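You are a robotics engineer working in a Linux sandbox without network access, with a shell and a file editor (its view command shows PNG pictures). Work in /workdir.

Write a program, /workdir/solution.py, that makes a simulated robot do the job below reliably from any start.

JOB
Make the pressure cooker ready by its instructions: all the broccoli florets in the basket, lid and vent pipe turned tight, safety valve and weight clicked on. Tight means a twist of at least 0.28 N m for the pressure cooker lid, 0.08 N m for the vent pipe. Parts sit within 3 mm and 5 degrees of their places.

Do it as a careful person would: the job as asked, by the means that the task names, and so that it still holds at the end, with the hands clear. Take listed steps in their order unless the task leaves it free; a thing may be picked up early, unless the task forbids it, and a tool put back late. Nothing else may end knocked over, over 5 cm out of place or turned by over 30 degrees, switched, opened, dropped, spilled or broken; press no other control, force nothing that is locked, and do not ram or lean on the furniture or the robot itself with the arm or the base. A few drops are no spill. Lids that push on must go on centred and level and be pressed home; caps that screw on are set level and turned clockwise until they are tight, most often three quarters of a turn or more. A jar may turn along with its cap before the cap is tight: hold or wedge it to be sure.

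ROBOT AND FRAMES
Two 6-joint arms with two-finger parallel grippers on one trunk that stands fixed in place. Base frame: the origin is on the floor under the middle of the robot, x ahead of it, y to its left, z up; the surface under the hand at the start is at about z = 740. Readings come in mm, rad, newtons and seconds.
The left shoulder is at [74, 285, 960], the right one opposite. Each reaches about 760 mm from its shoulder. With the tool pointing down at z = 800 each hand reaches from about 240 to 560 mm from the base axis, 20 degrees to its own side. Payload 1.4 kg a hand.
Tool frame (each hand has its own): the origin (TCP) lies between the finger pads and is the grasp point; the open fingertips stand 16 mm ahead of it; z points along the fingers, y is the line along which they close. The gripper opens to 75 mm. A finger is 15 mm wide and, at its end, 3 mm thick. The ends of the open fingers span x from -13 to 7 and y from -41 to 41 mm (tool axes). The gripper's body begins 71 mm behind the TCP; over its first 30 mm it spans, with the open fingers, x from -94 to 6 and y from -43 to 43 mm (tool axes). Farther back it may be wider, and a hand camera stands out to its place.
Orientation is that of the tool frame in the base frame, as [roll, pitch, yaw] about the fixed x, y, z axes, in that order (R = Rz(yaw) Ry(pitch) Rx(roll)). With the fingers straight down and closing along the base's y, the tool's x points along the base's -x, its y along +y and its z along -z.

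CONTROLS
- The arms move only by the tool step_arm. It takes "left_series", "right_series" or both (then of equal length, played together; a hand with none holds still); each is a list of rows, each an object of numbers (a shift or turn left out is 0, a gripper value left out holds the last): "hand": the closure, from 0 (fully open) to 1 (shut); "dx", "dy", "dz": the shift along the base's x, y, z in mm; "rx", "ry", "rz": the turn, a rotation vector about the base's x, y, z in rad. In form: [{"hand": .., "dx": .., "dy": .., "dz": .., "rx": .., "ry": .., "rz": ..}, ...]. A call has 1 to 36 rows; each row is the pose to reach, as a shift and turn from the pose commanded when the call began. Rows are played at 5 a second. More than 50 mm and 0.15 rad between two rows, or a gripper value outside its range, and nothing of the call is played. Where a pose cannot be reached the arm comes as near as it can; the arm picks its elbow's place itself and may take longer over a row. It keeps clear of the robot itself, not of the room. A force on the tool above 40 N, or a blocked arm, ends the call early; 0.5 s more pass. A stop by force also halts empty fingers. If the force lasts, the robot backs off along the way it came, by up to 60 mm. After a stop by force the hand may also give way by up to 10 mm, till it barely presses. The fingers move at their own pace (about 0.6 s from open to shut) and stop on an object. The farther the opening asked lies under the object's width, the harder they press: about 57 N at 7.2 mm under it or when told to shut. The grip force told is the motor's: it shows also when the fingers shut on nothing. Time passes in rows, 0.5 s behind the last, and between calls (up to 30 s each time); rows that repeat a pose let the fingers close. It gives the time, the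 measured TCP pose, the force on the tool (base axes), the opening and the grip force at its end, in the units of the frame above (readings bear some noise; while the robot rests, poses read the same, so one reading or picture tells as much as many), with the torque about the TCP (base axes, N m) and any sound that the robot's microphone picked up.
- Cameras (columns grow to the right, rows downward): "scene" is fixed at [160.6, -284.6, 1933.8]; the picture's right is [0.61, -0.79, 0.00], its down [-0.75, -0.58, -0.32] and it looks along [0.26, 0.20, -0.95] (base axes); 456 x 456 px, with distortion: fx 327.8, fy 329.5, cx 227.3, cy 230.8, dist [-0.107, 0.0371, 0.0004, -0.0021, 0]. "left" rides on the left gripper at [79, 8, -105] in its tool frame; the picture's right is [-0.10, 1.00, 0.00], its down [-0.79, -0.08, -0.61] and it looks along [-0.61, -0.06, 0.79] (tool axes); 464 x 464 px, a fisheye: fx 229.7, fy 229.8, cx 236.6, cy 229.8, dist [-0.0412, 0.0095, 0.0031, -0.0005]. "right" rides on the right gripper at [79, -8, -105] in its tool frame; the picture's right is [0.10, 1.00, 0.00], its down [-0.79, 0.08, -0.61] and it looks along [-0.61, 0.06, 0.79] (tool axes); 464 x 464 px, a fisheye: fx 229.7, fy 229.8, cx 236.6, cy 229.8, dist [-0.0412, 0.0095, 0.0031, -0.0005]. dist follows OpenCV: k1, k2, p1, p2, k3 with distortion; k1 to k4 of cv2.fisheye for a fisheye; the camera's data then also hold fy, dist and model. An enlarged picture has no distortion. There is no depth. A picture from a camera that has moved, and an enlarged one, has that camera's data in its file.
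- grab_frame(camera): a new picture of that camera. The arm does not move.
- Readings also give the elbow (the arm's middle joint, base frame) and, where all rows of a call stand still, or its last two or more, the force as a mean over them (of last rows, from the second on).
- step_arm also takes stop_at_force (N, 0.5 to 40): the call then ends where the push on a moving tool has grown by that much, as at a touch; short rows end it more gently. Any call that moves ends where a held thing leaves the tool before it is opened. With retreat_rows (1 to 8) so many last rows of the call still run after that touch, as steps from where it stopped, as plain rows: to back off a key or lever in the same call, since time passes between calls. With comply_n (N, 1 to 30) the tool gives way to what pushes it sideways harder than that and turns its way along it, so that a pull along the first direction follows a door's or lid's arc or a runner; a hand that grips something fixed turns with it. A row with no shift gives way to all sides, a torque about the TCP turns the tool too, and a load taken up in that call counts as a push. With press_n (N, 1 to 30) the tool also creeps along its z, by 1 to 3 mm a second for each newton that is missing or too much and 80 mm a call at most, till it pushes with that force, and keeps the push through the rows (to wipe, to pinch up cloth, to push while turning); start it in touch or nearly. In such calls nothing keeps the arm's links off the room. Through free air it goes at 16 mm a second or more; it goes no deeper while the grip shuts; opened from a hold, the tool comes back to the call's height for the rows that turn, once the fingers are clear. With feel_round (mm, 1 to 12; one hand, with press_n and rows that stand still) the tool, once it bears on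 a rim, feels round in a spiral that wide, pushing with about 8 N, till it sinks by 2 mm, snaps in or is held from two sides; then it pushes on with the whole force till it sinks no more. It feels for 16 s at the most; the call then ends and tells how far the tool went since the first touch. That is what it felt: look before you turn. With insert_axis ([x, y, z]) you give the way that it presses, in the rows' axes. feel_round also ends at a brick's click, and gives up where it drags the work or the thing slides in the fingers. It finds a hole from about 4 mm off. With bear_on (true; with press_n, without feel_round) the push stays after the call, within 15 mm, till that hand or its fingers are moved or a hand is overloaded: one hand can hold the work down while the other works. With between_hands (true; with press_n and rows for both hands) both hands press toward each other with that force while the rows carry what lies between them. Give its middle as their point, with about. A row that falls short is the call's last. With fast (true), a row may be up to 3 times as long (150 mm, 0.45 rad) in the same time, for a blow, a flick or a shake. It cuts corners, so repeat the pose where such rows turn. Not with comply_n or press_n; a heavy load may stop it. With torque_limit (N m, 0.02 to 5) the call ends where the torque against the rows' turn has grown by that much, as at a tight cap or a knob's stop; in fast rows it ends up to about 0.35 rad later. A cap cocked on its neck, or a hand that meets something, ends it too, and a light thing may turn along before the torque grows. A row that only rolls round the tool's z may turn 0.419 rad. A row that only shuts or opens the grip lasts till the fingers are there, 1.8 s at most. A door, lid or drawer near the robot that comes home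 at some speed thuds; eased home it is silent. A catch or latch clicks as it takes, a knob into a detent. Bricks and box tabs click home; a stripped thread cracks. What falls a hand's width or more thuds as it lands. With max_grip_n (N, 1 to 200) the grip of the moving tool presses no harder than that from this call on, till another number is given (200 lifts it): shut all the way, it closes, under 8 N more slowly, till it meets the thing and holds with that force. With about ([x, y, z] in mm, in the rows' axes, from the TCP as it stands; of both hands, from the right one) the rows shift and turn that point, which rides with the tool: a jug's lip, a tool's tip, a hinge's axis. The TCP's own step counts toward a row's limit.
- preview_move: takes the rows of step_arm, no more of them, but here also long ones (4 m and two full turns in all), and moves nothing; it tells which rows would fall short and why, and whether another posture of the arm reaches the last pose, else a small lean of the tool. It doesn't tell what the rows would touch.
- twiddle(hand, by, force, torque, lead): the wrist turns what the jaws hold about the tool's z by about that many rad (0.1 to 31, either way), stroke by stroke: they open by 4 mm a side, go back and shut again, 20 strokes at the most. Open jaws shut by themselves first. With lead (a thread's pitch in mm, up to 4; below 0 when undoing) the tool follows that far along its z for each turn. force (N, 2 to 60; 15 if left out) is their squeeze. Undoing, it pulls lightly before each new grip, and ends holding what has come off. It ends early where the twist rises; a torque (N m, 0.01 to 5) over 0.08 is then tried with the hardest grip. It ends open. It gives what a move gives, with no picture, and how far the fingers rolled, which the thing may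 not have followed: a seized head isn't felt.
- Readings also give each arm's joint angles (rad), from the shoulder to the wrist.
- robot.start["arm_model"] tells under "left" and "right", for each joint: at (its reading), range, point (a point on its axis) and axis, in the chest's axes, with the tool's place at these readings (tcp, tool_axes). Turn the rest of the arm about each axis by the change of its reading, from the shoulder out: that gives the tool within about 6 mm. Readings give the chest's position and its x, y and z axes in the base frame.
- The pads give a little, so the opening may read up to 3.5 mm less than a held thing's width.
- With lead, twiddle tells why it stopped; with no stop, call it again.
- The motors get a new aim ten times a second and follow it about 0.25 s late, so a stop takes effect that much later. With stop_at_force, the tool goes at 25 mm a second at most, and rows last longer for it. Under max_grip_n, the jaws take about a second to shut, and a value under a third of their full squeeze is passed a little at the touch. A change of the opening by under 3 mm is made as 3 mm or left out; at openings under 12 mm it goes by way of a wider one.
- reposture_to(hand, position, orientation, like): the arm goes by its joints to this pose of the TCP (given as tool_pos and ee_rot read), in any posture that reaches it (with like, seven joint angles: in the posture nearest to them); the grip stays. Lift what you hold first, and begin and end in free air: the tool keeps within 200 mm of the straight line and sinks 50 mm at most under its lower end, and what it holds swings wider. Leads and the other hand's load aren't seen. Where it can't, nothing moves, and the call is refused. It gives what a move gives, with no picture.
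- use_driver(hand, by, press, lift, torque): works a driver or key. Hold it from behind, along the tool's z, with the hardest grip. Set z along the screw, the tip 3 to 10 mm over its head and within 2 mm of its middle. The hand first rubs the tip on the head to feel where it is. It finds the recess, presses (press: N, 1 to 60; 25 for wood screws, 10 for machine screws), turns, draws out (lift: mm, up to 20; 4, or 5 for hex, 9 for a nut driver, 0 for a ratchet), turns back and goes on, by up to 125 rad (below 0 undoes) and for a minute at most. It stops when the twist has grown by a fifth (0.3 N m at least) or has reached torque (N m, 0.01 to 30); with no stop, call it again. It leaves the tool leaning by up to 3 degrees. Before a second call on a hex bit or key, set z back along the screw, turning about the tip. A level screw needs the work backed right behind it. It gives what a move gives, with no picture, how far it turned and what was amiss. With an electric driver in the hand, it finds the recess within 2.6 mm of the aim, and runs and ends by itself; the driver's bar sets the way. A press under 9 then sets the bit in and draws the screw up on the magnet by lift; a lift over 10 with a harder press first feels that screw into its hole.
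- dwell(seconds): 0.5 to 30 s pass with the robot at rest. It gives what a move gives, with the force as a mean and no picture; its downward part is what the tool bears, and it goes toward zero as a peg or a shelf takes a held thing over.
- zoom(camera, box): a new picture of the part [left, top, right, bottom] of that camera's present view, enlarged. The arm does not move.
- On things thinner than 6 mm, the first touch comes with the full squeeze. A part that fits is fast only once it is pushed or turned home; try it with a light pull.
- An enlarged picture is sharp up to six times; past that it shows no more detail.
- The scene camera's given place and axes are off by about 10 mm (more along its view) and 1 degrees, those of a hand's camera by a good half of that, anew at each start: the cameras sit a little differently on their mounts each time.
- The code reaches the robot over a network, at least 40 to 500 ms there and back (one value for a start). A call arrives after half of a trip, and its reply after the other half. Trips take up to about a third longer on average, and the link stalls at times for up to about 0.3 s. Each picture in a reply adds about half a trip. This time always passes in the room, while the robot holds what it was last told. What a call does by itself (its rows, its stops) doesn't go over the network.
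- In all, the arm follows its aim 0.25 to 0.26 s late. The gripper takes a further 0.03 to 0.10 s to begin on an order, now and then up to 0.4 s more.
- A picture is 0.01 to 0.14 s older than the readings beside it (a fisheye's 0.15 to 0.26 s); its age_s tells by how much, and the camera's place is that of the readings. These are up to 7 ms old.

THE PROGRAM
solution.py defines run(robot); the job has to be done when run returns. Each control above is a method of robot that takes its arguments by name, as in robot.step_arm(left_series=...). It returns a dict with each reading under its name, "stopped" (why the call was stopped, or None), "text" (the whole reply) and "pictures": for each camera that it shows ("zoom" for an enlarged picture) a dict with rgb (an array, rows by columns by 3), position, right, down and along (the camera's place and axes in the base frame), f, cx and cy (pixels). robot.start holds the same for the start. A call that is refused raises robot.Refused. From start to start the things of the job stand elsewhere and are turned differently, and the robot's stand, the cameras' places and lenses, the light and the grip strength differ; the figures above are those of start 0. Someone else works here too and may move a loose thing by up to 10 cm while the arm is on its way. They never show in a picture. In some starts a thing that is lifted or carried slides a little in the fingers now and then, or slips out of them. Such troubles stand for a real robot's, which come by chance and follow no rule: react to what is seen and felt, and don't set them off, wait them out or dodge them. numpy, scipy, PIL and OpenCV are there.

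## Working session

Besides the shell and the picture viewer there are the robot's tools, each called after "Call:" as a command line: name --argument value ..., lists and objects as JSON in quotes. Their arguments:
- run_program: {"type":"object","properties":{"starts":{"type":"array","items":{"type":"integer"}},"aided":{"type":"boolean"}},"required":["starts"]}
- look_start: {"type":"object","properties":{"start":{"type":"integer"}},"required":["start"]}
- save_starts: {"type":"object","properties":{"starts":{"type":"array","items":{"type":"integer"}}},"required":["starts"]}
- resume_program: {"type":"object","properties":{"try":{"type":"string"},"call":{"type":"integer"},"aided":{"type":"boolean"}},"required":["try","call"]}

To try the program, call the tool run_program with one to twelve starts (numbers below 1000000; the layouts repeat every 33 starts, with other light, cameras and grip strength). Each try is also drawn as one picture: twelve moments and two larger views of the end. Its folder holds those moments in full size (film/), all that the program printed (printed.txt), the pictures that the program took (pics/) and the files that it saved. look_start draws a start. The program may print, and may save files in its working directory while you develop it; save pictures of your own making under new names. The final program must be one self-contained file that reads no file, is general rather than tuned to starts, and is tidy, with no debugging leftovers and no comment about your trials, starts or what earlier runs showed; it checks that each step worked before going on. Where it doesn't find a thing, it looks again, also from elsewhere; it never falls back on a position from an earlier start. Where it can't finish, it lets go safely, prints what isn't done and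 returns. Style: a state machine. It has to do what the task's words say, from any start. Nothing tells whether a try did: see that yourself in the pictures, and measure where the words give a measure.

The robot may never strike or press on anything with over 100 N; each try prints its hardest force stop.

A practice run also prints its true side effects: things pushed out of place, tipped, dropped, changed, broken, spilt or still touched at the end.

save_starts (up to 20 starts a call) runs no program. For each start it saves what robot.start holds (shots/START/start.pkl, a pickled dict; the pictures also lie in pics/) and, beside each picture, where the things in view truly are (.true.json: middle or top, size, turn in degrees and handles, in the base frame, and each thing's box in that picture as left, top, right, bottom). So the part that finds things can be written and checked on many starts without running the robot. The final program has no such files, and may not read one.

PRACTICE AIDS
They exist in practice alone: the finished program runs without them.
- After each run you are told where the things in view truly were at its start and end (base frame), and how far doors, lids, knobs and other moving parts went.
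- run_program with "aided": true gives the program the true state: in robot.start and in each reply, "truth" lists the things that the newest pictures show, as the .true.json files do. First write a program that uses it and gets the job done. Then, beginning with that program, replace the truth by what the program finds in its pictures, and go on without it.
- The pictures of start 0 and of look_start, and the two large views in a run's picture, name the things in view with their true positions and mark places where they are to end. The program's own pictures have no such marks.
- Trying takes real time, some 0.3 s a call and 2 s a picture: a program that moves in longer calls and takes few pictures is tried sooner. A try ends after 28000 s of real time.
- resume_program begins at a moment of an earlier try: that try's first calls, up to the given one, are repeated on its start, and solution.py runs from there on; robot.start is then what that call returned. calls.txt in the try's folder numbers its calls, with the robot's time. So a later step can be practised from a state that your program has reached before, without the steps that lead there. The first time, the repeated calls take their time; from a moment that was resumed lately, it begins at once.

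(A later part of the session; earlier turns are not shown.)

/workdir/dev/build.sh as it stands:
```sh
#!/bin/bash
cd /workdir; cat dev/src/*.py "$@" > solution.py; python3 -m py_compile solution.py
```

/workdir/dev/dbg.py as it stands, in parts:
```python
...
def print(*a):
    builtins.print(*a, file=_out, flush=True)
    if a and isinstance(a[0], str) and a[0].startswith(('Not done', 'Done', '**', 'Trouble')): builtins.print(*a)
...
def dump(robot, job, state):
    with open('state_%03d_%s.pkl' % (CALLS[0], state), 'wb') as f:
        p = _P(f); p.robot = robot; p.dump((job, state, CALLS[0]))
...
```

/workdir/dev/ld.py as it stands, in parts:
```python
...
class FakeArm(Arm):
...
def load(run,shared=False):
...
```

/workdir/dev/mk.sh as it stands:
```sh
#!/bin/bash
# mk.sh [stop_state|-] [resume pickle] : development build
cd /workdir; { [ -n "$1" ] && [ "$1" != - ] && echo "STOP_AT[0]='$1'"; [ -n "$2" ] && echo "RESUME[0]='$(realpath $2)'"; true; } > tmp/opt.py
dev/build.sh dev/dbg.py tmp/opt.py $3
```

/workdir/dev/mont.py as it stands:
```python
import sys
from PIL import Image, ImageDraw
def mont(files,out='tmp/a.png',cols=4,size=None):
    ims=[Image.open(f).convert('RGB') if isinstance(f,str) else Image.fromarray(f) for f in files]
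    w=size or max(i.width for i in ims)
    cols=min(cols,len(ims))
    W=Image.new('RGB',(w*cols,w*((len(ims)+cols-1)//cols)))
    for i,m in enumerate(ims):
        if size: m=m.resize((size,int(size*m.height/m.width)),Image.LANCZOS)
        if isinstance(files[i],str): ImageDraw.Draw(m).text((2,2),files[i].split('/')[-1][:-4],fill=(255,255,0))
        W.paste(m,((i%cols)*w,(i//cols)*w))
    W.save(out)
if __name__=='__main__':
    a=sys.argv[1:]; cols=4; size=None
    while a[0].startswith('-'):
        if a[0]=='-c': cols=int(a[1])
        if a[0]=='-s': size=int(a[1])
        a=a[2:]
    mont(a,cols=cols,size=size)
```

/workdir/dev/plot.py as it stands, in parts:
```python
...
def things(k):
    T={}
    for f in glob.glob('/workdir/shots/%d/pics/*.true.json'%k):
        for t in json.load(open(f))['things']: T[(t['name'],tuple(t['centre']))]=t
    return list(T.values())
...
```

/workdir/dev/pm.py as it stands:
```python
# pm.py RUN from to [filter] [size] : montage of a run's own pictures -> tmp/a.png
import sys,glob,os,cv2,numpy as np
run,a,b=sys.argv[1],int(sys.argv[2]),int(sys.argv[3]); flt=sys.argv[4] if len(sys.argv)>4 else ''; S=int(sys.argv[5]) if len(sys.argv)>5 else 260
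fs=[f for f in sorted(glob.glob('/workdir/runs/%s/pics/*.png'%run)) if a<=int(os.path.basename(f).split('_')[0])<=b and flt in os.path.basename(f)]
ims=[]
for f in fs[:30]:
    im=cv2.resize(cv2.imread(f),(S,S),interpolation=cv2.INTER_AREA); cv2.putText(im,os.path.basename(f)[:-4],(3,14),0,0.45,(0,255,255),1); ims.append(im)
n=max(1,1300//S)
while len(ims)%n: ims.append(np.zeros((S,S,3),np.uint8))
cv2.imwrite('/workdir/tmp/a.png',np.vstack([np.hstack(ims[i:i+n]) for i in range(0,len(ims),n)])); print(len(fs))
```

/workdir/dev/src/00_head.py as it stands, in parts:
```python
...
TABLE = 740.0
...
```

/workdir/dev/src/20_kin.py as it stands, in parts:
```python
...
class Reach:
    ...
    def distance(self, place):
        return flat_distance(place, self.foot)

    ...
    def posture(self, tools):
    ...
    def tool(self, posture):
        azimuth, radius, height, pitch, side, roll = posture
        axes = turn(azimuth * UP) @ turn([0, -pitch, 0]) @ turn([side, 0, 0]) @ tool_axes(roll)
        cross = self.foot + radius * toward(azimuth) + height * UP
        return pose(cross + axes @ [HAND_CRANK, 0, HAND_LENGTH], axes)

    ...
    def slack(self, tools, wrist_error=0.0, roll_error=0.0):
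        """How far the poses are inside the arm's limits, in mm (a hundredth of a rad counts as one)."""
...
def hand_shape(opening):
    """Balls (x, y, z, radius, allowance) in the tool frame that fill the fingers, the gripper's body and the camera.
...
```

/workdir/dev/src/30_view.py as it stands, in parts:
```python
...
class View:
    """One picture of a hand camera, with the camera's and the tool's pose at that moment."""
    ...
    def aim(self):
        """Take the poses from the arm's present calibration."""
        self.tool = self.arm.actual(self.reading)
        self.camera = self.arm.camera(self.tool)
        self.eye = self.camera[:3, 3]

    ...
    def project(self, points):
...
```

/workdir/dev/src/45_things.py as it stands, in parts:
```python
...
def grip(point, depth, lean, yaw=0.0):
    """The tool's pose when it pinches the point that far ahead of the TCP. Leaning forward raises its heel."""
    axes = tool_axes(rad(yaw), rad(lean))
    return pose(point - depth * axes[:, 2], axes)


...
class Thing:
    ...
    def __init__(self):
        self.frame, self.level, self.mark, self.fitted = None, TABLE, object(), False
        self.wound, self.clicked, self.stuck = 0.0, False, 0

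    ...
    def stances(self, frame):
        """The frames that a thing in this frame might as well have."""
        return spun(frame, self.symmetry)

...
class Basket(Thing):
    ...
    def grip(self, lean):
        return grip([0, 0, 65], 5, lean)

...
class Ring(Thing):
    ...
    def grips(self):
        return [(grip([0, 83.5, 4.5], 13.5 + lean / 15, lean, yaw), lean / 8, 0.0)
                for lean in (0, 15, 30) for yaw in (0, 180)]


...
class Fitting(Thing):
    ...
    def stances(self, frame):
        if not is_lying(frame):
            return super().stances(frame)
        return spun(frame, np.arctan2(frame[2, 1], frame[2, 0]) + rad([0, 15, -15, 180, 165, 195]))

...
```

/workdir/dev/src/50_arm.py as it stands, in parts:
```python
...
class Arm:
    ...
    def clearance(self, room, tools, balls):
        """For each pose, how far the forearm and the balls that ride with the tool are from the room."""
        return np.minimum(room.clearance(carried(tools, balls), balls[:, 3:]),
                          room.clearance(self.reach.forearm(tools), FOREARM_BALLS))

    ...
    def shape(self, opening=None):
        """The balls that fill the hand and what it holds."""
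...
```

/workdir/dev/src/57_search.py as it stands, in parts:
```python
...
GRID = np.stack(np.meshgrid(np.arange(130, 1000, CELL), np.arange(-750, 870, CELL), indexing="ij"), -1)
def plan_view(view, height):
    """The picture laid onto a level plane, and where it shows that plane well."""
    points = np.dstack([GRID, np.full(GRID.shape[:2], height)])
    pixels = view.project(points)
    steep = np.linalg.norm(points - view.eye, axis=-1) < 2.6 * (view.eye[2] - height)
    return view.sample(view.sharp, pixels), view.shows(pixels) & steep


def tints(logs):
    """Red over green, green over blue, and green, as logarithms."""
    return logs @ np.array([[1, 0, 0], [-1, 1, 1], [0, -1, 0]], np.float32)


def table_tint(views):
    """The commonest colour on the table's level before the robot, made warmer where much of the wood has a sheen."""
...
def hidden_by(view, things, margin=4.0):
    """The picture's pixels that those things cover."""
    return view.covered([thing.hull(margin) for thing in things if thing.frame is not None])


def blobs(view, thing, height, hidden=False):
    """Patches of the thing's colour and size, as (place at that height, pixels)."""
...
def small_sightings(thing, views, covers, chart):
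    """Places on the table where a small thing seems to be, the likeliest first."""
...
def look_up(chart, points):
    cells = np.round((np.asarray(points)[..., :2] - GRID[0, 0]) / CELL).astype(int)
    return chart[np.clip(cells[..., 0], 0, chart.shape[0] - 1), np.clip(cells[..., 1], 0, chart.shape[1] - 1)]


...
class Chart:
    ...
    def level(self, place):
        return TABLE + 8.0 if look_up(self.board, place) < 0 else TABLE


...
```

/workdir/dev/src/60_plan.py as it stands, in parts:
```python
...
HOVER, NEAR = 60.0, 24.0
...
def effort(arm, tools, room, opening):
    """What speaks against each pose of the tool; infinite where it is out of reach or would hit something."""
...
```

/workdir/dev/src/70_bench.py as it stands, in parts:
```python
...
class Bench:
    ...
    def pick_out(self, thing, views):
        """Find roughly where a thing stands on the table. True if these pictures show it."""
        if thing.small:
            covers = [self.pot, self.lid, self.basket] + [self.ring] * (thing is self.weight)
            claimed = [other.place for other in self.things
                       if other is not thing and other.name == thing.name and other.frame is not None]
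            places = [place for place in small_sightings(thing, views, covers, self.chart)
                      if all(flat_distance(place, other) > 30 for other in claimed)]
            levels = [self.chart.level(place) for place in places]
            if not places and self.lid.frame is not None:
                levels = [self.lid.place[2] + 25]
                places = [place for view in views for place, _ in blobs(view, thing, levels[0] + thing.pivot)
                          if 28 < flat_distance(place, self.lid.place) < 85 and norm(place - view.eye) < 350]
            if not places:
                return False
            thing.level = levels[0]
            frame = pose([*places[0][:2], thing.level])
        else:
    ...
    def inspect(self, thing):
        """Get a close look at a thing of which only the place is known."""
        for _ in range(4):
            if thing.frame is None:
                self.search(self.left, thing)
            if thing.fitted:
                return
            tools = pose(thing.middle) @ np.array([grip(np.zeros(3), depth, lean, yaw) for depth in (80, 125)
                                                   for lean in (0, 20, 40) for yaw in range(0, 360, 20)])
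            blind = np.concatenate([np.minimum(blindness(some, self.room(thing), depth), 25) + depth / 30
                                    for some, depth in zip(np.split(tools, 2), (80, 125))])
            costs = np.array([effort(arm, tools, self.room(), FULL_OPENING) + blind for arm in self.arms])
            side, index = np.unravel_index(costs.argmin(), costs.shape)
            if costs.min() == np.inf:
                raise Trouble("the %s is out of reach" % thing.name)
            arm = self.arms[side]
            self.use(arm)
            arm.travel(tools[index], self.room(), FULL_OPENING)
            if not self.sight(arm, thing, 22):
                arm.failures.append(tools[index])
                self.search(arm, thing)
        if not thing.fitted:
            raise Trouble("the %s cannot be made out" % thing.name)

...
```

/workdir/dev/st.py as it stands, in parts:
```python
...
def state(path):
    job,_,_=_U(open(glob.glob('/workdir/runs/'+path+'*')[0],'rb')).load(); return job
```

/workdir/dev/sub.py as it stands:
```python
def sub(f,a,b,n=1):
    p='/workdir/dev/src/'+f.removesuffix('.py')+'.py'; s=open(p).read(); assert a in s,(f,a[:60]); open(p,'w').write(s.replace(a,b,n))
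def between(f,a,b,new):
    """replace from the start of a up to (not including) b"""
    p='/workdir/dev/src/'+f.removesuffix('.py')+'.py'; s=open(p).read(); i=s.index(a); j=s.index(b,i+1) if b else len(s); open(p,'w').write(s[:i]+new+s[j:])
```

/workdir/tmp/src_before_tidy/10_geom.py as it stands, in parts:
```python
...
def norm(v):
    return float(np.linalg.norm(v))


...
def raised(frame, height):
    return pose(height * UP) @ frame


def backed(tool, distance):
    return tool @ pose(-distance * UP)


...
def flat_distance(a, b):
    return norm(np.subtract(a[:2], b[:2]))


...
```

View /workdir/tmp/a.png

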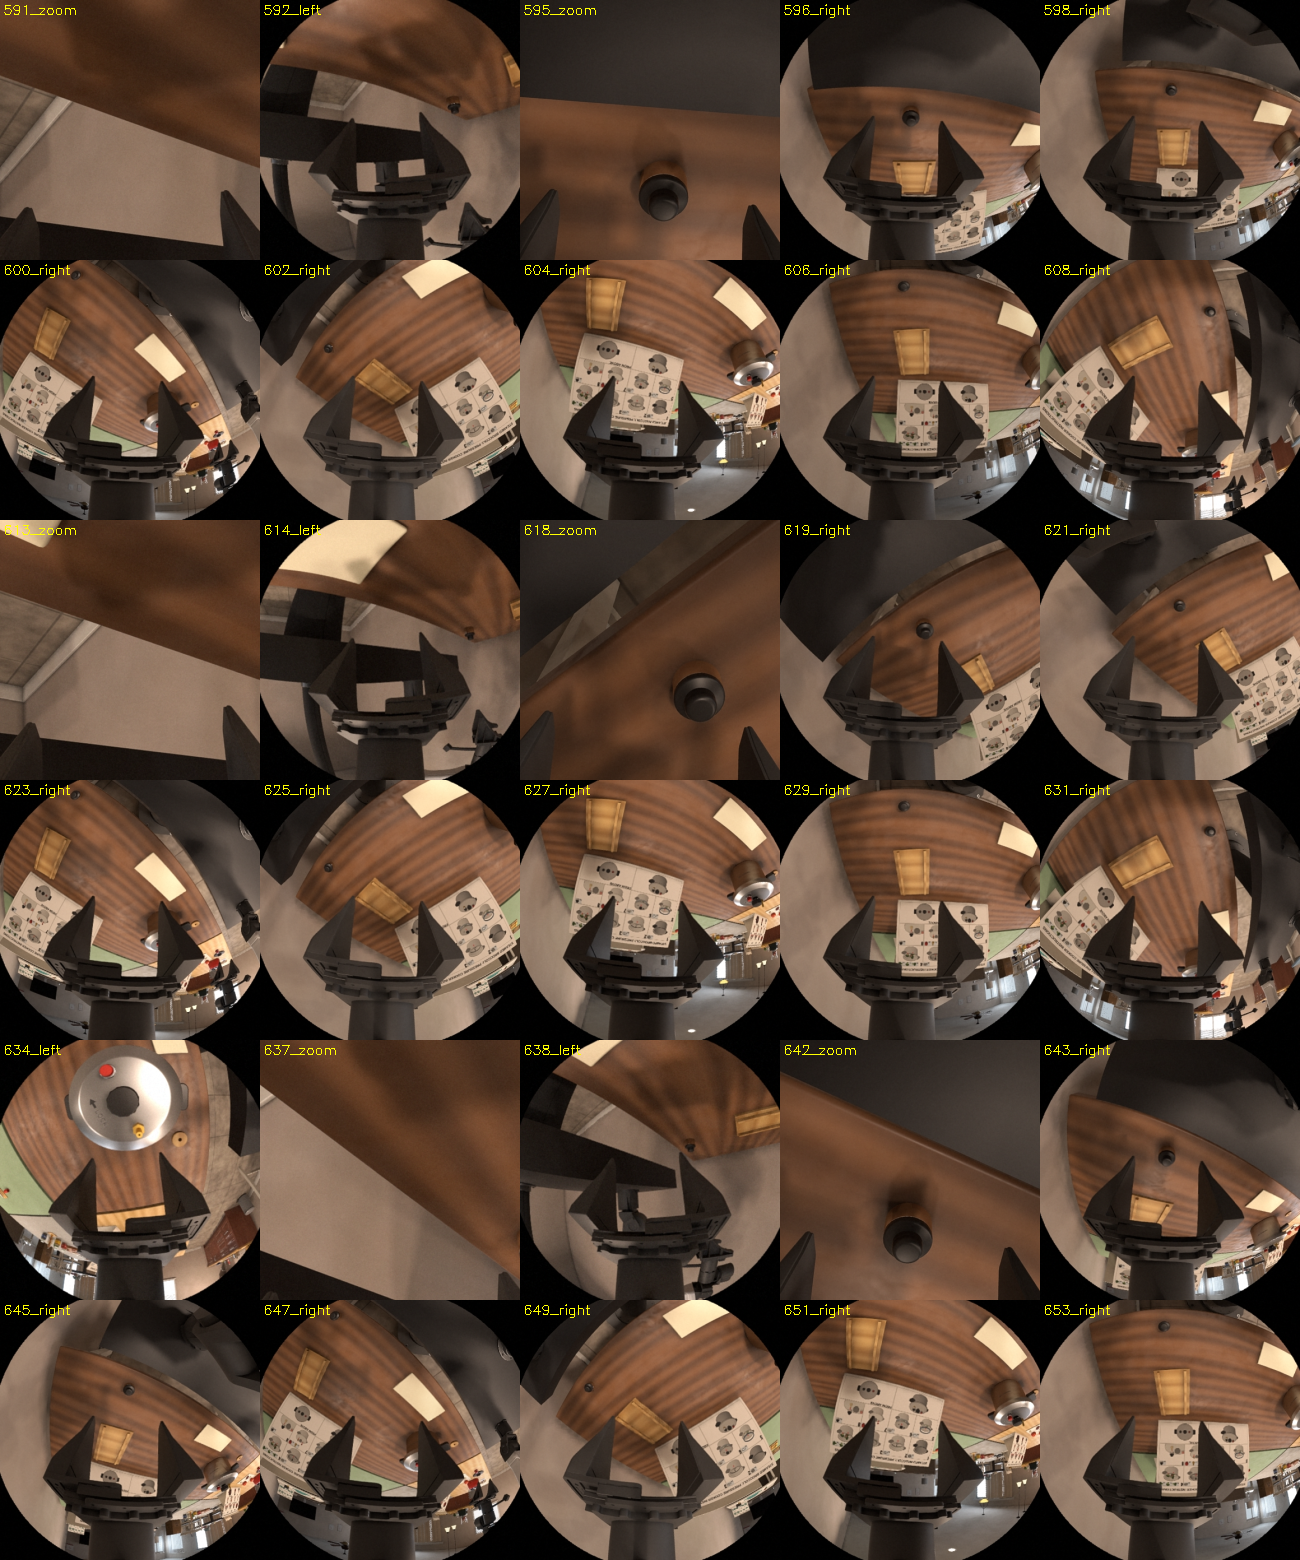

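```bash
cd /workdir && dev/mk.sh draw_lid && cat dev/st.py | head -60
```

```text
# offline: job=state('027_start9/state_148_put_florets')
exec(open('/workdir/dev/ld.py').read())
class _U(pickle.Unpickler):
    def persistent_load(self,k): return None if k=='robot' else globals()[k]
def state(path):
    job,_,_=_U(open(glob.glob('/workdir/runs/'+path+'*')[0],'rb')).load(); return job
```

Call:
run_program --starts '[25,30,28]' --aided true

```text
start 25: the program ran to its end; ended at 49 s after 32 calls; force stops 0; side effects: none; picture: runs/046_start25/film.png
truly, at the start (base frame, mm): pressure cooker pot middle [470.0, 60.0, 797.0], turned -90.0 degrees; steamer trivet middle [315.0, 265.0, 752.0], turned -68.0 degrees; steamer basket middle [335.0, -140.0, 777.0], turned -90.0 degrees; broccoli floret middle [280.0, 135.0, 768.0], turned -90.0 degrees; broccoli floret middle [309.0, 55.0, 769.0], turned 4.0 degrees; broccoli floret middle [280.0, -15.0, 768.0], turned -90.0 degrees; sealing ring middle [484.0, -316.0, 759.0], turned -85.0 degrees; pressure cooker lid middle [612.0, 380.0, 769.0], turned 138.0 degrees; safety valve middle [427.0, 525.0, 750.0], turned 150.0 degrees; vent pipe middle [330.0, -275.0, 748.0], turned -109.0 degrees; pressure weight middle [253.0, -343.0, 756.0], turned -94.0 degrees; cream prep board middle [285.0, 60.0, 744.0], turned -90.0 degrees; long drying board middle [484.0, -316.0, 747.0], turned -85.0 degrees; valve holder middle [310.0, 410.0, 744.0], turned -90.0 degrees; instruction leaflet middle [716.0, -167.0, 873.0], turned -91.0 degrees
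truly, at the end (base frame, mm): pressure cooker pot middle [470.0, 60.0, 797.0], turned -90.0 degrees; steamer trivet middle [315.0, 265.0, 752.0], turned -68.0 degrees; steamer basket middle [335.0, -140.0, 777.0], turned -90.0 degrees; broccoli floret middle [280.0, 135.0, 768.0], turned -90.0 degrees; broccoli floret middle [309.0, 55.0, 769.0], turned 4.0 degrees; broccoli floret middle [280.0, -15.0, 768.0], turned -90.0 degrees; sealing ring middle [484.0, -316.0, 759.0], turned -85.0 degrees; pressure cooker lid middle [612.0, 380.0, 769.0], turned 138.0 degrees; safety valve middle [427.0, 525.0, 750.0], turned 150.0 degrees; vent pipe middle [330.0, -275.0, 748.0], turned -109.0 degrees; pressure weight middle [253.0, -343.0, 756.0], turned -94.0 degrees; valve holder middle [310.0, 410.0, 744.0], turned -90.0 degrees; long drying board middle [484.0, -316.0, 747.0], turned -85.0 degrees; instruction leaflet middle [716.0, -167.0, 873.0], turned -91.0 degrees

start 30: the program ran to its end; ended at 61 s after 32 calls; force stops 0; side effects: none; picture: runs/046_start30/film.png
truly, at the start (base frame, mm): pressure cooker pot middle [670.0, 10.0, 797.0], turned -90.0 degrees; steamer trivet middle [533.0, 212.0, 752.0], turned -82.0 degrees; steamer basket middle [517.0, -235.0, 777.0], turned -88.0 degrees; broccoli floret middle [480.0, 85.0, 768.0], turned -90.0 degrees; broccoli floret middle [441.0, 10.0, 764.0], turned 107.0 degrees; broccoli floret middle [480.0, -65.0, 768.0], turned -90.0 degrees; sealing ring middle [720.0, -392.0, 759.0], turned -77.0 degrees; pressure cooker lid middle [747.0, 353.0, 769.0], turned -40.0 degrees; safety valve middle [449.0, 345.0, 750.0], turned 149.0 degrees; vent pipe middle [574.0, -366.0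, 748.0], turned 154.0 degrees; pressure weight middle [495.0, -388.0, 756.0], turned -163.0 degrees; valve holder middle [510.0, 360.0, 744.0], turned -90.0 degrees; cream prep board middle [485.0, 10.0, 744.0], turned -90.0 degrees
truly, at the end (base frame, mm): pressure cooker pot middle [670.0, 10.0, 797.0], turned -90.0 degrees; steamer trivet middle [533.0, 212.0, 752.0], turned -82.0 degrees; steamer basket middle [517.0, -235.0, 777.0], turned -88.0 degrees; broccoli floret middle [480.0, 85.0, 768.0], turned -90.0 degrees; broccoli floret middle [441.0, 10.0, 764.0], turned 107.0 degrees; broccoli floret middle [480.0, -65.0, 768.0], turned -90.0 degrees; sealing ring middle [720.0, -392.0, 759.0], turned -77.0 degrees; pressure cooker lid middle [747.0, 353.0, 769.0], turned -40.0 degrees; safety valve middle [449.0, 345.0, 750.0], turned 149.0 degrees; vent pipe middle [574.0, -366.0, 748.0], turned 154.0 degrees; pressure weight middle [495.0, -388.0, 756.0], turned -163.0 degrees; valve holder middle [510.0, 360.0, 744.0], turned -90.0 degrees; cream prep board middle [485.0, 10.0, 744.0], turned -90.0 degrees; long drying board middle [720.0, -392.0, 747.0], turned -77.0 degrees

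start 28: the program ran to its end; ended at 50 s after 32 calls; force stops 0; side effects: none; picture: runs/046_start28/film.png
truly, at the start (base frame, mm): pressure cooker pot middle [620.0, 10.0, 797.0], turned -90.0 degrees; steamer trivet middle [491.0, 214.0, 752.0], turned -68.0 degrees; steamer basket middle [485.0, -190.0, 777.0], turned -90.0 degrees; broccoli floret middle [447.0, 83.0, 768.0], turned -91.0 degrees; broccoli floret middle [431.0, 10.0, 769.0], turned 125.0 degrees; broccoli floret middle [470.0, -68.0, 768.0], turned -79.0 degrees; sealing ring middle [559.0, -388.0, 759.0], turned -71.0 degrees; pressure cooker lid middle [643.0, 266.0, 769.0], turned -100.0 degrees; safety valve middle [392.0, 378.0, 750.0], turned -93.0 degrees; vent pipe middle [371.0, -225.0, 748.0], turned -163.0 degrees; pressure weight middle [374.0, -339.0, 756.0], turned 45.0 degrees; valve holder middle [460.0, 360.0, 744.0], turned -90.0 degrees; cream prep board middle [451.0, 9.0, 744.0], turned -91.0 degrees; long drying board middle [559.0, -388.0, 747.0], turned -71.0 degrees
truly, at the end (base frame, mm): pressure cooker pot middle [620.0, 10.0, 797.0], turned -90.0 degrees; steamer trivet middle [491.0, 214.0, 752.0], turned -68.0 degrees; steamer basket middle [485.0, -190.0, 777.0], turned -90.0 degrees; broccoli floret middle [447.0, 83.0, 768.0], turned -91.0 degrees; broccoli floret middle [431.0, 10.0, 769.0], turned 125.0 degrees; broccoli floret middle [470.0, -68.0, 768.0], turned -79.0 degrees; sealing ring middle [559.0, -388.0, 759.0], turned -71.0 degrees; pressure cooker lid middle [643.0, 266.0, 769.0], turned -100.0 degrees; safety valve middle [392.0, 378.0, 750.0], turned -93.0 degrees; vent pipe middle [371.0, -225.0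, 748.0], turned -163.0 degrees; pressure weight middle [374.0, -339.0, 756.0], turned 45.0 degrees; long drying board middle [559.0, -388.0, 747.0], turned -71.0 degrees; valve holder middle [460.0, 360.0, 744.0], turned -90.0 degrees; cream prep board middle [451.0, 9.0, 744.0], turned -91.0 degrees
```

```bash
cd /workdir && cat dev/ld.py | head -40; cat > tmp/w1.py <<'EOF'
exec(open('/workdir/dev/st.py').read())
for run in ('046_start25','046_start30','046_start28'):
    job=state(run+'/state_032')
    c=job.chart
    print(run,'front',c.front,'right',c.right,'left',c.left,[a.table_tint*100 for a in job.arms])
    print('  ',[(t.name,None if t.frame is None else t.place) for t in job.things[4:8]])
EOF
python3 tmp/w1.py
```

```text
import sys, pickle, glob; sys.path.insert(0,'/workdir'); sys.path.insert(0,'/workdir/dev')
import numpy as np, cv2
np.set_printoptions(precision=2, suppress=True, linewidth=200)
for f in sorted(glob.glob('/workdir/dev/src/*.py')): exec(compile(open(f).read(),f,'exec'))
from mont import mont
class FakeArm(Arm):
    reading=None; opening=None
    def __init__(self,side,mount,errors=None):
        self.side=side; self.reach=Reach([60,300 if side=='left' else -300,960]); self.mount=mount; self.errors=np.zeros(14) if errors is None else errors
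def load(run,shared=False):
    L=pickle.load(open('/workdir/runs/%s/log.pkl'%run,'rb')); arms={}
    for e in L:
        if 'pic' not in e: continue
        e['pic']['rgb']=cv2.imdecode(e['pic']['rgb'],1); e['run']=run
        a=arms.setdefault(e['side'],FakeArm(e['side'],e['mount'])) if shared else FakeArm(e['side'],e['mount'],e.get('errors'))
        a.reading=e['tool']; a.opening=e['opening']; e['arm']=a
        e['v']=View(e['pic'],a)
    return L
def truths(L):
    T={}
    for e in L:
        for t in e['truth'] or []: T[(t['name'].split()[-1] if 'board' not in t['name'] else t['name'].split()[1],tuple(t['centre']))]=t
    return T
def dots(im,v,X,col=(0,255,0),S=1):
    for u in v.project(X):
        if np.all(np.abs(u)<5000):
            u=np.round((u+.5)*S-.5).astype(int)
            if 0<=u[0]<im.shape[1] and 0<=u[1]<im.shape[0]: im[u[1],u[0]]=col
def bright(rgb,S=1):
    im=cv2.resize(rgb,None,fx=S,fy=S,interpolation=cv2.INTER_CUBIC) if S!=1 else rgb
    return (255*(im/255.)**.7).astype(np.uint8)
046_start25 front 184.0 right -558.0 left 702.0 [array([ 39.19,  34.15, 444.06]), array([ 21.99,  22.26, 471.88])]
   [('ring', array([ 492.27, -308.63,  755.  ])), ('vent pipe', array([ 336.72, -268.16,  740.  ])), ('safety valve', array([415.69, 523.74, 740.  ])), ('weight', array([ 178.43, -113.61,  740.  ]))]
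046_start30 front 382.0 right -603.0 left 657.0 [array([ 35.87,  34.01, 433.32]), array([ 30.65,  29.53, 435.45])]
   [('ring', array([ 716.26, -384.44,  755.  ])), ('vent pipe', array([ 573.16, -361.58,  740.  ])), ('safety valve', array([436.16, 344.01, 740.  ])), ('weight', array([ 495.37, -381.76,  740.  ]))]
046_start28 front 331.0 right -624.0 left 654.0 [array([ 35.38,  33.12, 461.19]), array([ 35.84,  29.15, 437.33])]
   [('ring', array([ 543.32, -393.82,  755.  ])), ('vent pipe', array([ 359.25, -226.48,  740.  ])), ('safety valve', array([381.56, 375.16, 740.  ])), ('weight', array([ 356.5 , -341.11,  740.  ]))]
```

```bash
cd /workdir && cat > tmp/w2.py <<'EOF'
exec(open('/workdir/dev/st.py').read())
job=state('046_start25/state_032'); L=load('046_start25')
ims=[]
for side,arm in zip(('left','right'),job.arms):
    vs=[]
    for e in L:
        if e['side']==side and e['v'].fisheye is not None:
            e['arm'].mount=arm.mount; e['arm'].errors=arm.errors; e['v'].aim(); vs.append(e['v'])
    S=[]
    for v in vs:
        image,shown=plan_view(v,TABLE); S.append(tints(image[shown&(np.abs(GRID-[520,60])<[200,450]).all(2)]))
        print(side,len(S[-1]),np.median(S[-1],0))
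    S=np.vstack(S)
    H,_,_=np.histogram2d(S[:,0],S[:,1],bins=[np.arange(-.3,.8,.02)]*2)
    im=cv2.resize((255*np.sqrt(H/H.max())).astype(np.uint8),None,fx=8,fy=8,interpolation=0); ims.append(cv2.cvtColor(im,cv2.COLOR_GRAY2RGB))
    ims.append(cv2.resize(vs[1].rgb,im.shape[::-1]))
cv2.imwrite('tmp/a.png',np.vstack([np.hstack(ims[:2]),np.hstack(ims[2:])])[...,::-1])
EOF
python3 tmp/w2.py
```

```text
left 32037 [0.33 0.26 4.58]
left 30464 [0.29 0.23 4.49]
left 38650 [0.31 0.24 4.48]
left 25422 [0.36 0.29 4.51]
left 17170 [0.4  0.34 4.52]
right 33769 [0.26 0.21 4.52]
right 26692 [0.3  0.24 4.44]
right 38242 [0.27 0.2  4.5 ]
right 34061 [0.23 0.19 4.54]
right 22069 [0.32 0.26 4.54]
```

View /workdir/tmp/a.png

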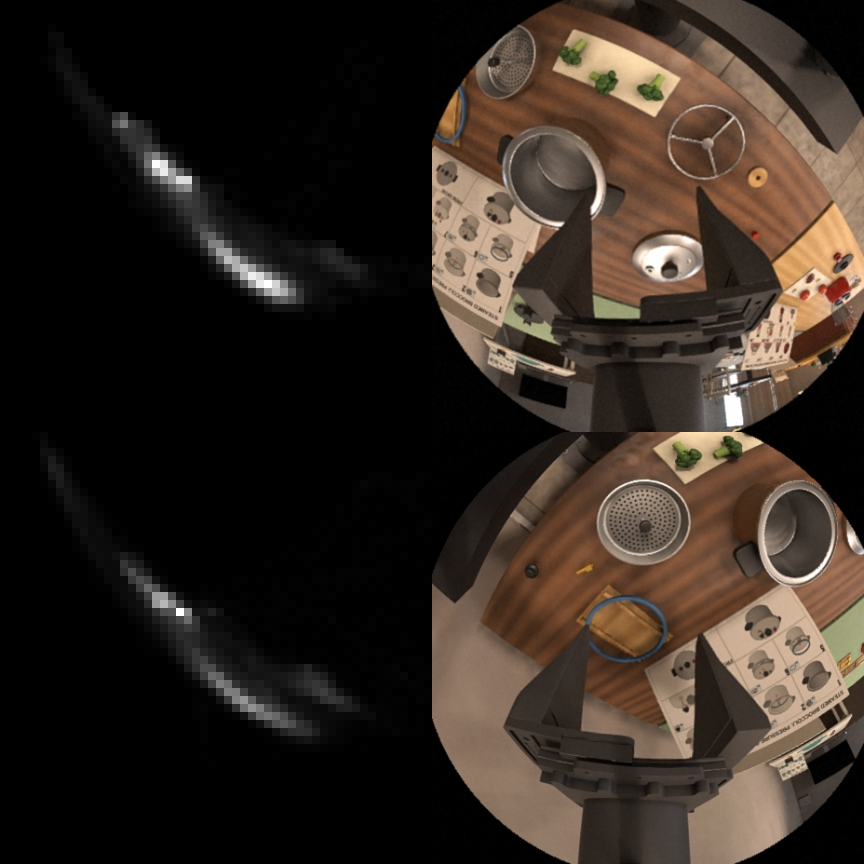

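```bash
cd /workdir && cat > tmp/w3.py <<'EOF'
exec(open('/workdir/dev/st.py').read())
import os
out={}
for d in sorted(glob.glob('/workdir/runs/0[34]*_start*')):
    run=os.path.basename(d)
    if run<'033' or not glob.glob(d+'/state_03[0-9]_draw_lid*') or not os.path.exists(d+'/log.pkl'): continue
    start=int(run.split('start')[1])
    try:
        job=state(run+'/state_03[0-9]_draw_lid')
        L=pickle.load(open(d+'/log.pkl','rb'))[:22]
    except Exception as e: print(run,e); continue
    for side,arm in zip(('left','right'),job.arms):
        S=[];O=[];F=[]
        for e in L:
            if e['side']==side and e['tag']=='look_around':
                p=dict(e['pic']); p['rgb']=cv2.imdecode(p['rgb'],1)
                a=FakeArm(side,arm.mount); a.reading=e['tool']; a.opening=e['opening']; v=View(p,a)
                if v.fisheye is None: continue
                image,shown=plan_view(v,TABLE); box=shown&(np.abs(GRID-[520,60])<[200,450]).all(2); S.append(tints(image[box]))
                a.errors=arm.errors; v.aim()
                image,shown=plan_view(v,TABLE); c=job.chart
                px=np.clip(np.round(v.project(np.dstack([GRID,np.full(shown.shape,TABLE)]))),0,v.size-1).astype(int)
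                ok=shown&(c.inside>15)&(c.board>15)&(c.low>10)&(GRID[...,0]<c.front+330)&~hidden_by(v,job.big,8)[px[...,1],px[...,0]]
                O.append(tints(image[ok]))
        out[(start,side)]=(np.vstack(S)[::7],np.median(np.vstack(O),0),arm.table_tint)
pickle.dump(out,open('tmp/tints.pkl','wb')); print(len(out))
EOF
time python3 tmp/w3.py; cat > tmp/w4.py <<'EOF'
import pickle,numpy as np
np.set_printoptions(precision=2,suppress=True,linewidth=200)
D=pickle.load(open('/workdir/tmp/tints.pkl','rb'))
def old(samples):
    tint=np.median(samples,0)
    for _ in range(3): tint=np.median(samples[np.linalg.norm(samples[:,:2]-tint[:2],axis=1)<0.2],0)
    w=(samples-tint)[np.linalg.norm(samples[:,:2]-tint[:2],axis=1)<0.25,:2].sum(1)
    return tint+max(np.percentile(w,90)-0.15,0)*np.array([.5,.5,0])
def new(samples,p=90,w=0.16):
    red=samples[:,0]; top=np.percentile(red,p)
    wood=samples[(red>top-w)]
    return np.median(wood,0)
for name,f in [('old',old)]+[('new%d %.2f'%(p,w),lambda s,p=p,w=w:new(s,p,w)) for p in (85,90,95) for w in (.1,.14,.18)]:
    E=np.array([f(S)-O for S,O,_ in D.values()]); W=E[:,:2].sum(1)
    R=np.array([f(S)-old(S) for S,O,_ in D.values()])
    print(name,'mean',E.mean(0),'sd',E.std(0),'warmth min/max %.2f %.2f'%(W.min(),W.max()),'light',E[:,2].min().round(2),E[:,2].max().round(2),'vs old',np.median(R,0))
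E={k:(old(S)-O,O) for k,(S,O,_) in D.items()}
for k in sorted(E,key=lambda k:-abs(E[k][0][:2].sum()))[:8]: print(k,E[k],new(D[k][0],90,.14)-E[k][1])
EOF
python3 tmp/w4.py
```

```text
64
old mean [-0.01 -0.01 -0.03] sd [0.02 0.02 0.09] warmth min/max -0.25 0.02 light -0.24 0.24 vs old [0. 0. 0.]
new85 0.10 mean [-0.01  0.   -0.05] sd [0.01 0.01 0.07] warmth min/max -0.05 0.04 light -0.24 0.07 vs old [ 0.01  0.01 -0.01]
new85 0.14 mean [-0.01 -0.   -0.04] sd [0.01 0.01 0.07] warmth min/max -0.06 0.03 light -0.24 0.08 vs old [0. 0. 0.]
new85 0.18 mean [-0.01 -0.   -0.04] sd [0.01 0.01 0.07] warmth min/max -0.06 0.02 light -0.23 0.09 vs old [-0.  0.  0.]
new90 0.10 mean [-0.    0.01 -0.05] sd [0.01 0.01 0.07] warmth min/max -0.05 0.05 light -0.25 0.07 vs old [ 0.01  0.01 -0.01]
new90 0.14 mean [-0.01  0.   -0.04] sd [0.01 0.01 0.07] warmth min/max -0.06 0.03 light -0.24 0.08 vs old [ 0.    0.01 -0.  ]
new90 0.18 mean [-0.01 -0.   -0.04] sd [0.01 0.01 0.07] warmth min/max -0.06 0.02 light -0.24 0.09 vs old [-0.  0.  0.]
new95 0.10 mean [-0.    0.01 -0.06] sd [0.01 0.01 0.07] warmth min/max -0.04 0.05 light -0.26 0.06 vs old [ 0.01  0.01 -0.02]
new95 0.14 mean [-0.01  0.   -0.04] sd [0.01 0.01 0.07] warmth min/max -0.06 0.04 light -0.24 0.07 vs old [ 0.    0.01 -0.  ]
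new95 0.18 mean [-0.01 -0.   -0.04] sd [0.01 0.01 0.07] warmth min/max -0.06 0.03 light -0.24 0.08 vs old [0. 0. 0.]
(25, 'right') (array([-0.16, -0.09,  0.24]), array([0.38, 0.32, 4.47], dtype=float32)) [-0.02 -0.01  0.02]
(45, 'right') (array([-0.04, -0.05,  0.11]), array([0.36, 0.33, 4.23], dtype=float32)) [-0.03 -0.02  0.06]
(30, 'right') (array([-0.04, -0.04,  0.05]), array([0.34, 0.33, 4.3 ], dtype=float32)) [-0.02 -0.02  0.04]
(19, 'right') (array([-0.03, -0.04,  0.08]), array([0.44, 0.34, 4.3 ], dtype=float32)) [-0.03 -0.03  0.08]
(67, 'right') (array([-0.03, -0.03,  0.07]), array([0.4 , 0.33, 4.41], dtype=float32)) [-0.03 -0.02  0.07]
(77, 'right') (array([-0.03, -0.03,  0.08]), array([0.34, 0.3 , 4.14], dtype=float32)) [-0.02 -0.01  0.06]
(53, 'right') (array([-0.03, -0.03,  0.13]), array([0.35, 0.27, 4.39], dtype=float32)) [-0.03 -0.02  0.08]
(20, 'right') (array([-0.03, -0.02,  0.04]), array([0.38, 0.33, 4.43], dtype=float32)) [-0.03 -0.02  0.04]
real	0m36.418s
user	0m28.659s
sys	0m5.387s
```

```bash
cd /workdir && cat > tmp/ed.py <<'EOF'
import sys; sys.path.insert(0,'/workdir/dev')
from sub import *
between('57_search','def table_tint','def circle_places','''def table_tint(views):
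    """The colour of the wood, which is the reddest wide surface before the robot."""
    samples = []
    for view in views:
        image, shown = plan_view(view, TABLE)
        samples.append(tints(image[shown & (np.abs(GRID - [520, 60]) < [200, 450]).all(2)]))
    samples = np.vstack(samples)
    return np.median(samples[samples[:, 0] > np.percentile(samples[:, 0], 90) - 0.14], 0)


''')
EOF
python3 tmp/ed.py; cat > tmp/r1.py <<'EOF'
exec(open('/workdir/dev/st.py').read())
job=state('046_start30/state_032')
ring=job.ring; arm=job.right
print(arm.reach.foot, arm.reach.distance(ring.place), arm.errors[:8]*57.3, look_up(job.chart.card,ring.place))
room=job.room(ring)
for lean in (0,15,30,36,42,48,54):
    for yaw in (0,180):
        g=grip([0,83.5,4.5],13.5+lean/15,lean,yaw)
        tools=ring.stances(ring.frame)@g
        sl=np.min([arm.slack(tools), arm.slack(backed(tools, NEAR)) + 4, arm.slack(raised(tools, NEAR)) + 4], 0)
        c=effort(arm,tools,room,ring.opening); i=np.argmax(sl) if c.min()==np.inf else c.argmin()
        print(lean,yaw,'slack %.0f cost %.1f'%(sl[i],c[i]),tools[i][:3,3],np.degrees(arm.reach.posture(tools[i])[3:]),'clear %.0f'%arm.clearance(room,tools[i][None],hand_shape(26))[0])
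EOF
python3 tmp/r1.py; python3 dev/pm.py 046_start30 20 32 right 430
```

```text
[  60.  -300.   960.1] 661.6743956116342 [ 0.12 -0.11  0.46 -0.35 -0.38 -1.84 -0.07 -5.86] 132.0
0 0 slack -40 cost inf [ 637.8  -412.99  773.  ] [  0.     0.   117.17] clear 11
0 180 slack -41 cost inf [ 652.3  -330.76  773.  ] [   0.      0.   -123.39] clear 11
15 0 slack -49 cost inf [ 636.52 -359.4   773.51] [ 3.75 14.53 75.37] clear 12
15 180 slack -49 cost inf [ 633.38 -395.24  773.51] [  5.1  -14.12 -69.9 ] clear 12
30 0 slack -11 cost inf [ 656.66 -325.45  772.92] [22.04 20.88 41.36] clear 14
30 180 slack -11 cost inf [ 647.32 -432.17  772.92] [ 23.85 -18.76 -36.03] clear 14
36 0 slack 10 cost 5.5 [ 666.42 -316.8   772.36] [30.79 19.66 29.45] clear 14
36 180 slack 9 cost 5.7 [ 655.43 -442.39  772.36] [ 32.34 -16.75 -24.48] clear 14
42 0 slack 31 cost 3.2 [ 665.07 -317.58  771.61] [36.07 23.16 28.37] clear 14
42 180 slack 32 cost 4.0 [ 654.24 -441.39  771.61] [ 37.86 -19.73 -23.48] clear 12
48 0 slack 43 cost 3.8 [ 653.09 -328.45  770.67] [35.72 34.49 38.22] clear 14
48 180 slack 26 cost 3.4 [ 689.54 -464.51  770.67] [47.87  4.03  3.64] clear 14
54 0 slack 59 cost 8.4 [ 651.99 -329.36  769.55] [40.9  38.95 35.97] clear 6
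54 180 slack 47 cost 8.0 [ 688.14 -464.27  769.55] [53.87  4.52  3.29] clear 6
2
```

View /workdir/tmp/a.png

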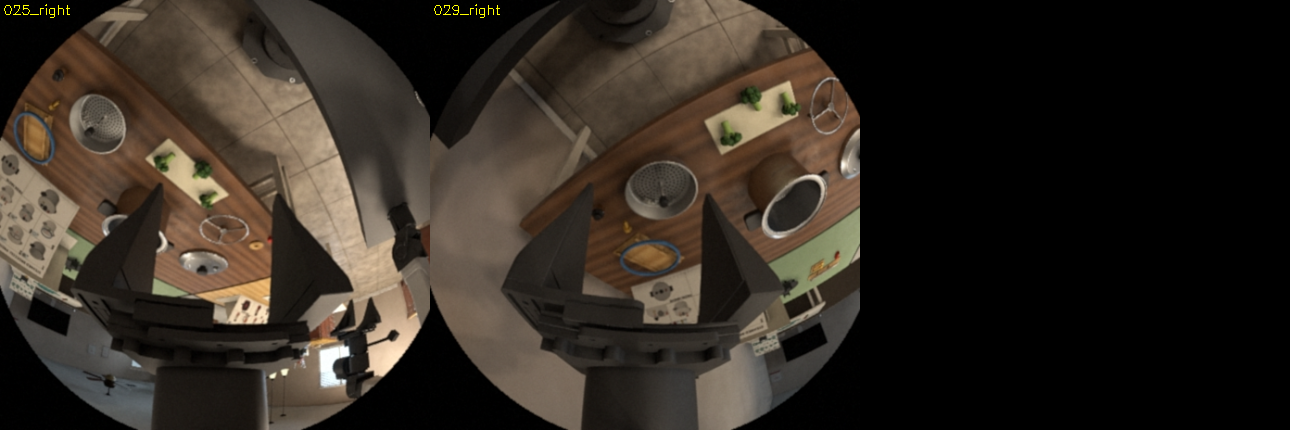

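```bash
cd /workdir && cat > tmp/ed.py <<'EOF'
import sys; sys.path.insert(0,'/workdir/dev')
from sub import *
sub('45_things','''lean, yaw), lean / 8, 0.0)
                for lean in (0, 15, 30) for yaw in (0, 180)]''','''lean, yaw), lean / 8, np.inf if lean > 30 else 0.0)
                for lean in (0, 15, 30, 38, 46) for yaw in (0, 180)]''')
EOF
python3 tmp/ed.py; cat > tmp/w5.py <<'EOF'
exec(open('/workdir/dev/st.py').read())
import os,collections
from multiprocessing import Pool
def one(run):
    res=[]
    try: job=state(run+'/state_03[0-9]_draw_lid'); L=load(run)
    except Exception as e: return res
    tint={}; sv={}
    for side,arm in zip(('left','right'),job.arms):
        vs=[e for e in L[:22] if e['side']==side and e['tag']=='look_around' and e['v'].fisheye is not None]
        for e in vs: e['arm'].mount=arm.mount; e['v'].aim()
        tint[side]=table_tint([e['v'] for e in vs])
        for e in vs: e['arm'].errors=arm.errors; e['v'].aim()
    for e in L: e['arm'].table_tint=tint[e['side']]
    views=[e['v'] for e in L[:22] if e['tag']=='look_around' and e['v'].fisheye is not None]
    T={}
    for e in L[:22]:
        for t in e['truth'] or []: T.setdefault(t['name'].split()[-1],t)
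    for th,key in ((job.weight,'weight'),(job.pipe,'pipe'),(job.valve,'valve')):
        covers=[job.pot,job.lid,job.basket]+[job.ring]*(th is job.weight)
        pl=small_sightings(th,views,covers,job.chart)
        if key in T:
            d=[round(flat_distance(p,T[key]['centre'])) for p in pl]
            res.append(('survey',run,key,d))
        for i,e in enumerate(L):
            if e['tag']=='look_around' or e['v'].fisheye is not None or not any(f['name']==key for f in e['fits']): continue
            t=next((t for t in e['truth'] or [] if t['name'].split()[-1]==key),None)
            if t is None or t['centre'][2]>770 or norm(np.array(t['centre'])-e['v'].tool[:3,3])<55: continue
            u=e['v'].project(np.array(t['centre'],float))
            if np.abs(u-e['v'].size/2).max()>e['v'].size*.35: continue
            d=min([flat_distance(p,t['centre']) for p,_ in blobs(e['v'],th,t['centre'][2])],default=999)
            res.append(('close',run,key,i,round(d)))
    return res
runs=[os.path.basename(d) for d in sorted(glob.glob('/workdir/runs/0[34]*_start*')) if os.path.basename(d)>='033' and os.path.exists(d+'/log.pkl')]
with Pool(4) as p: R=sum(p.map(one,runs),[])
for key in ('weight','pipe','valve'):
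    S=[r for r in R if r[0]=='survey' and r[2]==key]; C=[r for r in R if r[0]=='close' and r[2]==key]
    print(key,len(S),'survey bad',[(r[1],r[3]) for r in S if not r[3] or r[3][0]>25],'extra',sum(len(r[3])>1 for r in S))
    print('   close',len(C),'bad',[(r[1],r[3],r[4]) for r in C if r[4]>14])
EOF
nproc; time python3 tmp/w5.py
```

```text
2
weight 37 survey bad [] extra 3
   close 74 bad [('039_start19', 156, 17), ('039_start19', 157, 19), ('043_start52', 137, 18), ('043_start52', 138, 18), ('044_start42', 126, 16), ('044_start42', 127, 16)]
pipe 37 survey bad [] extra 3
   close 163 bad [('038_start14', 99, 17), ('038_start14', 103, 17), ('038_start14', 115, 17), ('038_start14', 126, 16), ('038_start14', 138, 16), ('038_start14', 152, 17), ('039_start18', 83, 37), ('039_start19', 112, 18), ('039_start20', 90, 16), ('039_start20', 95, 15), ('039_start20', 111, 15), ('039_start20', 116, 15), ('039_start20', 121, 15), ('039_start20', 137, 15), ('039_start20', 147, 15), ('039_start20', 157, 15), ('039_start20', 173, 15), ('039_start47', 91, 19), ('039_start50', 84, 17), ('043_start51', 84, 37), ('043_start53', 94, 22), ('044_start42', 82, 19), ('044_start42', 83, 19), ('044_start45', 95, 25)]
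valve 37 survey bad [] extra 2
   close 65 bad [('044_start45', 125, 16), ('044_start78', 124, 17)]
real	0m25.558s
user	0m45.579s
sys	0m2.620s
```

```bash
cd /workdir && cat > tmp/ed.py <<'EOF'
import sys; sys.path.insert(0,'/workdir/dev')
from sub import *
sub('45_things','self.wound, self.clicked, self.stuck = 0.0, False, 0','self.wound, self.clicked, self.stuck, self.not_at = 0.0, False, 0, []')
sub('70_bench','''            levels = [self.chart.level(place) for place in places]
''','''            places.sort(key=lambda place: sum(flat_distance(place, other) < 30 for other in thing.not_at))
            levels = [self.chart.level(place) for place in places]
''')
sub('70_bench','''                arm.failures.append(tools[index])
''','''                arm.failures.append(tools[index])
                thing.not_at.append(thing.place)
''')
EOF
python3 tmp/ed.py; echo "Thing.stuck=0; Thing.not_at=[]" >> dev/st.py; dev/mk.sh -
```

```text
(no output)
```

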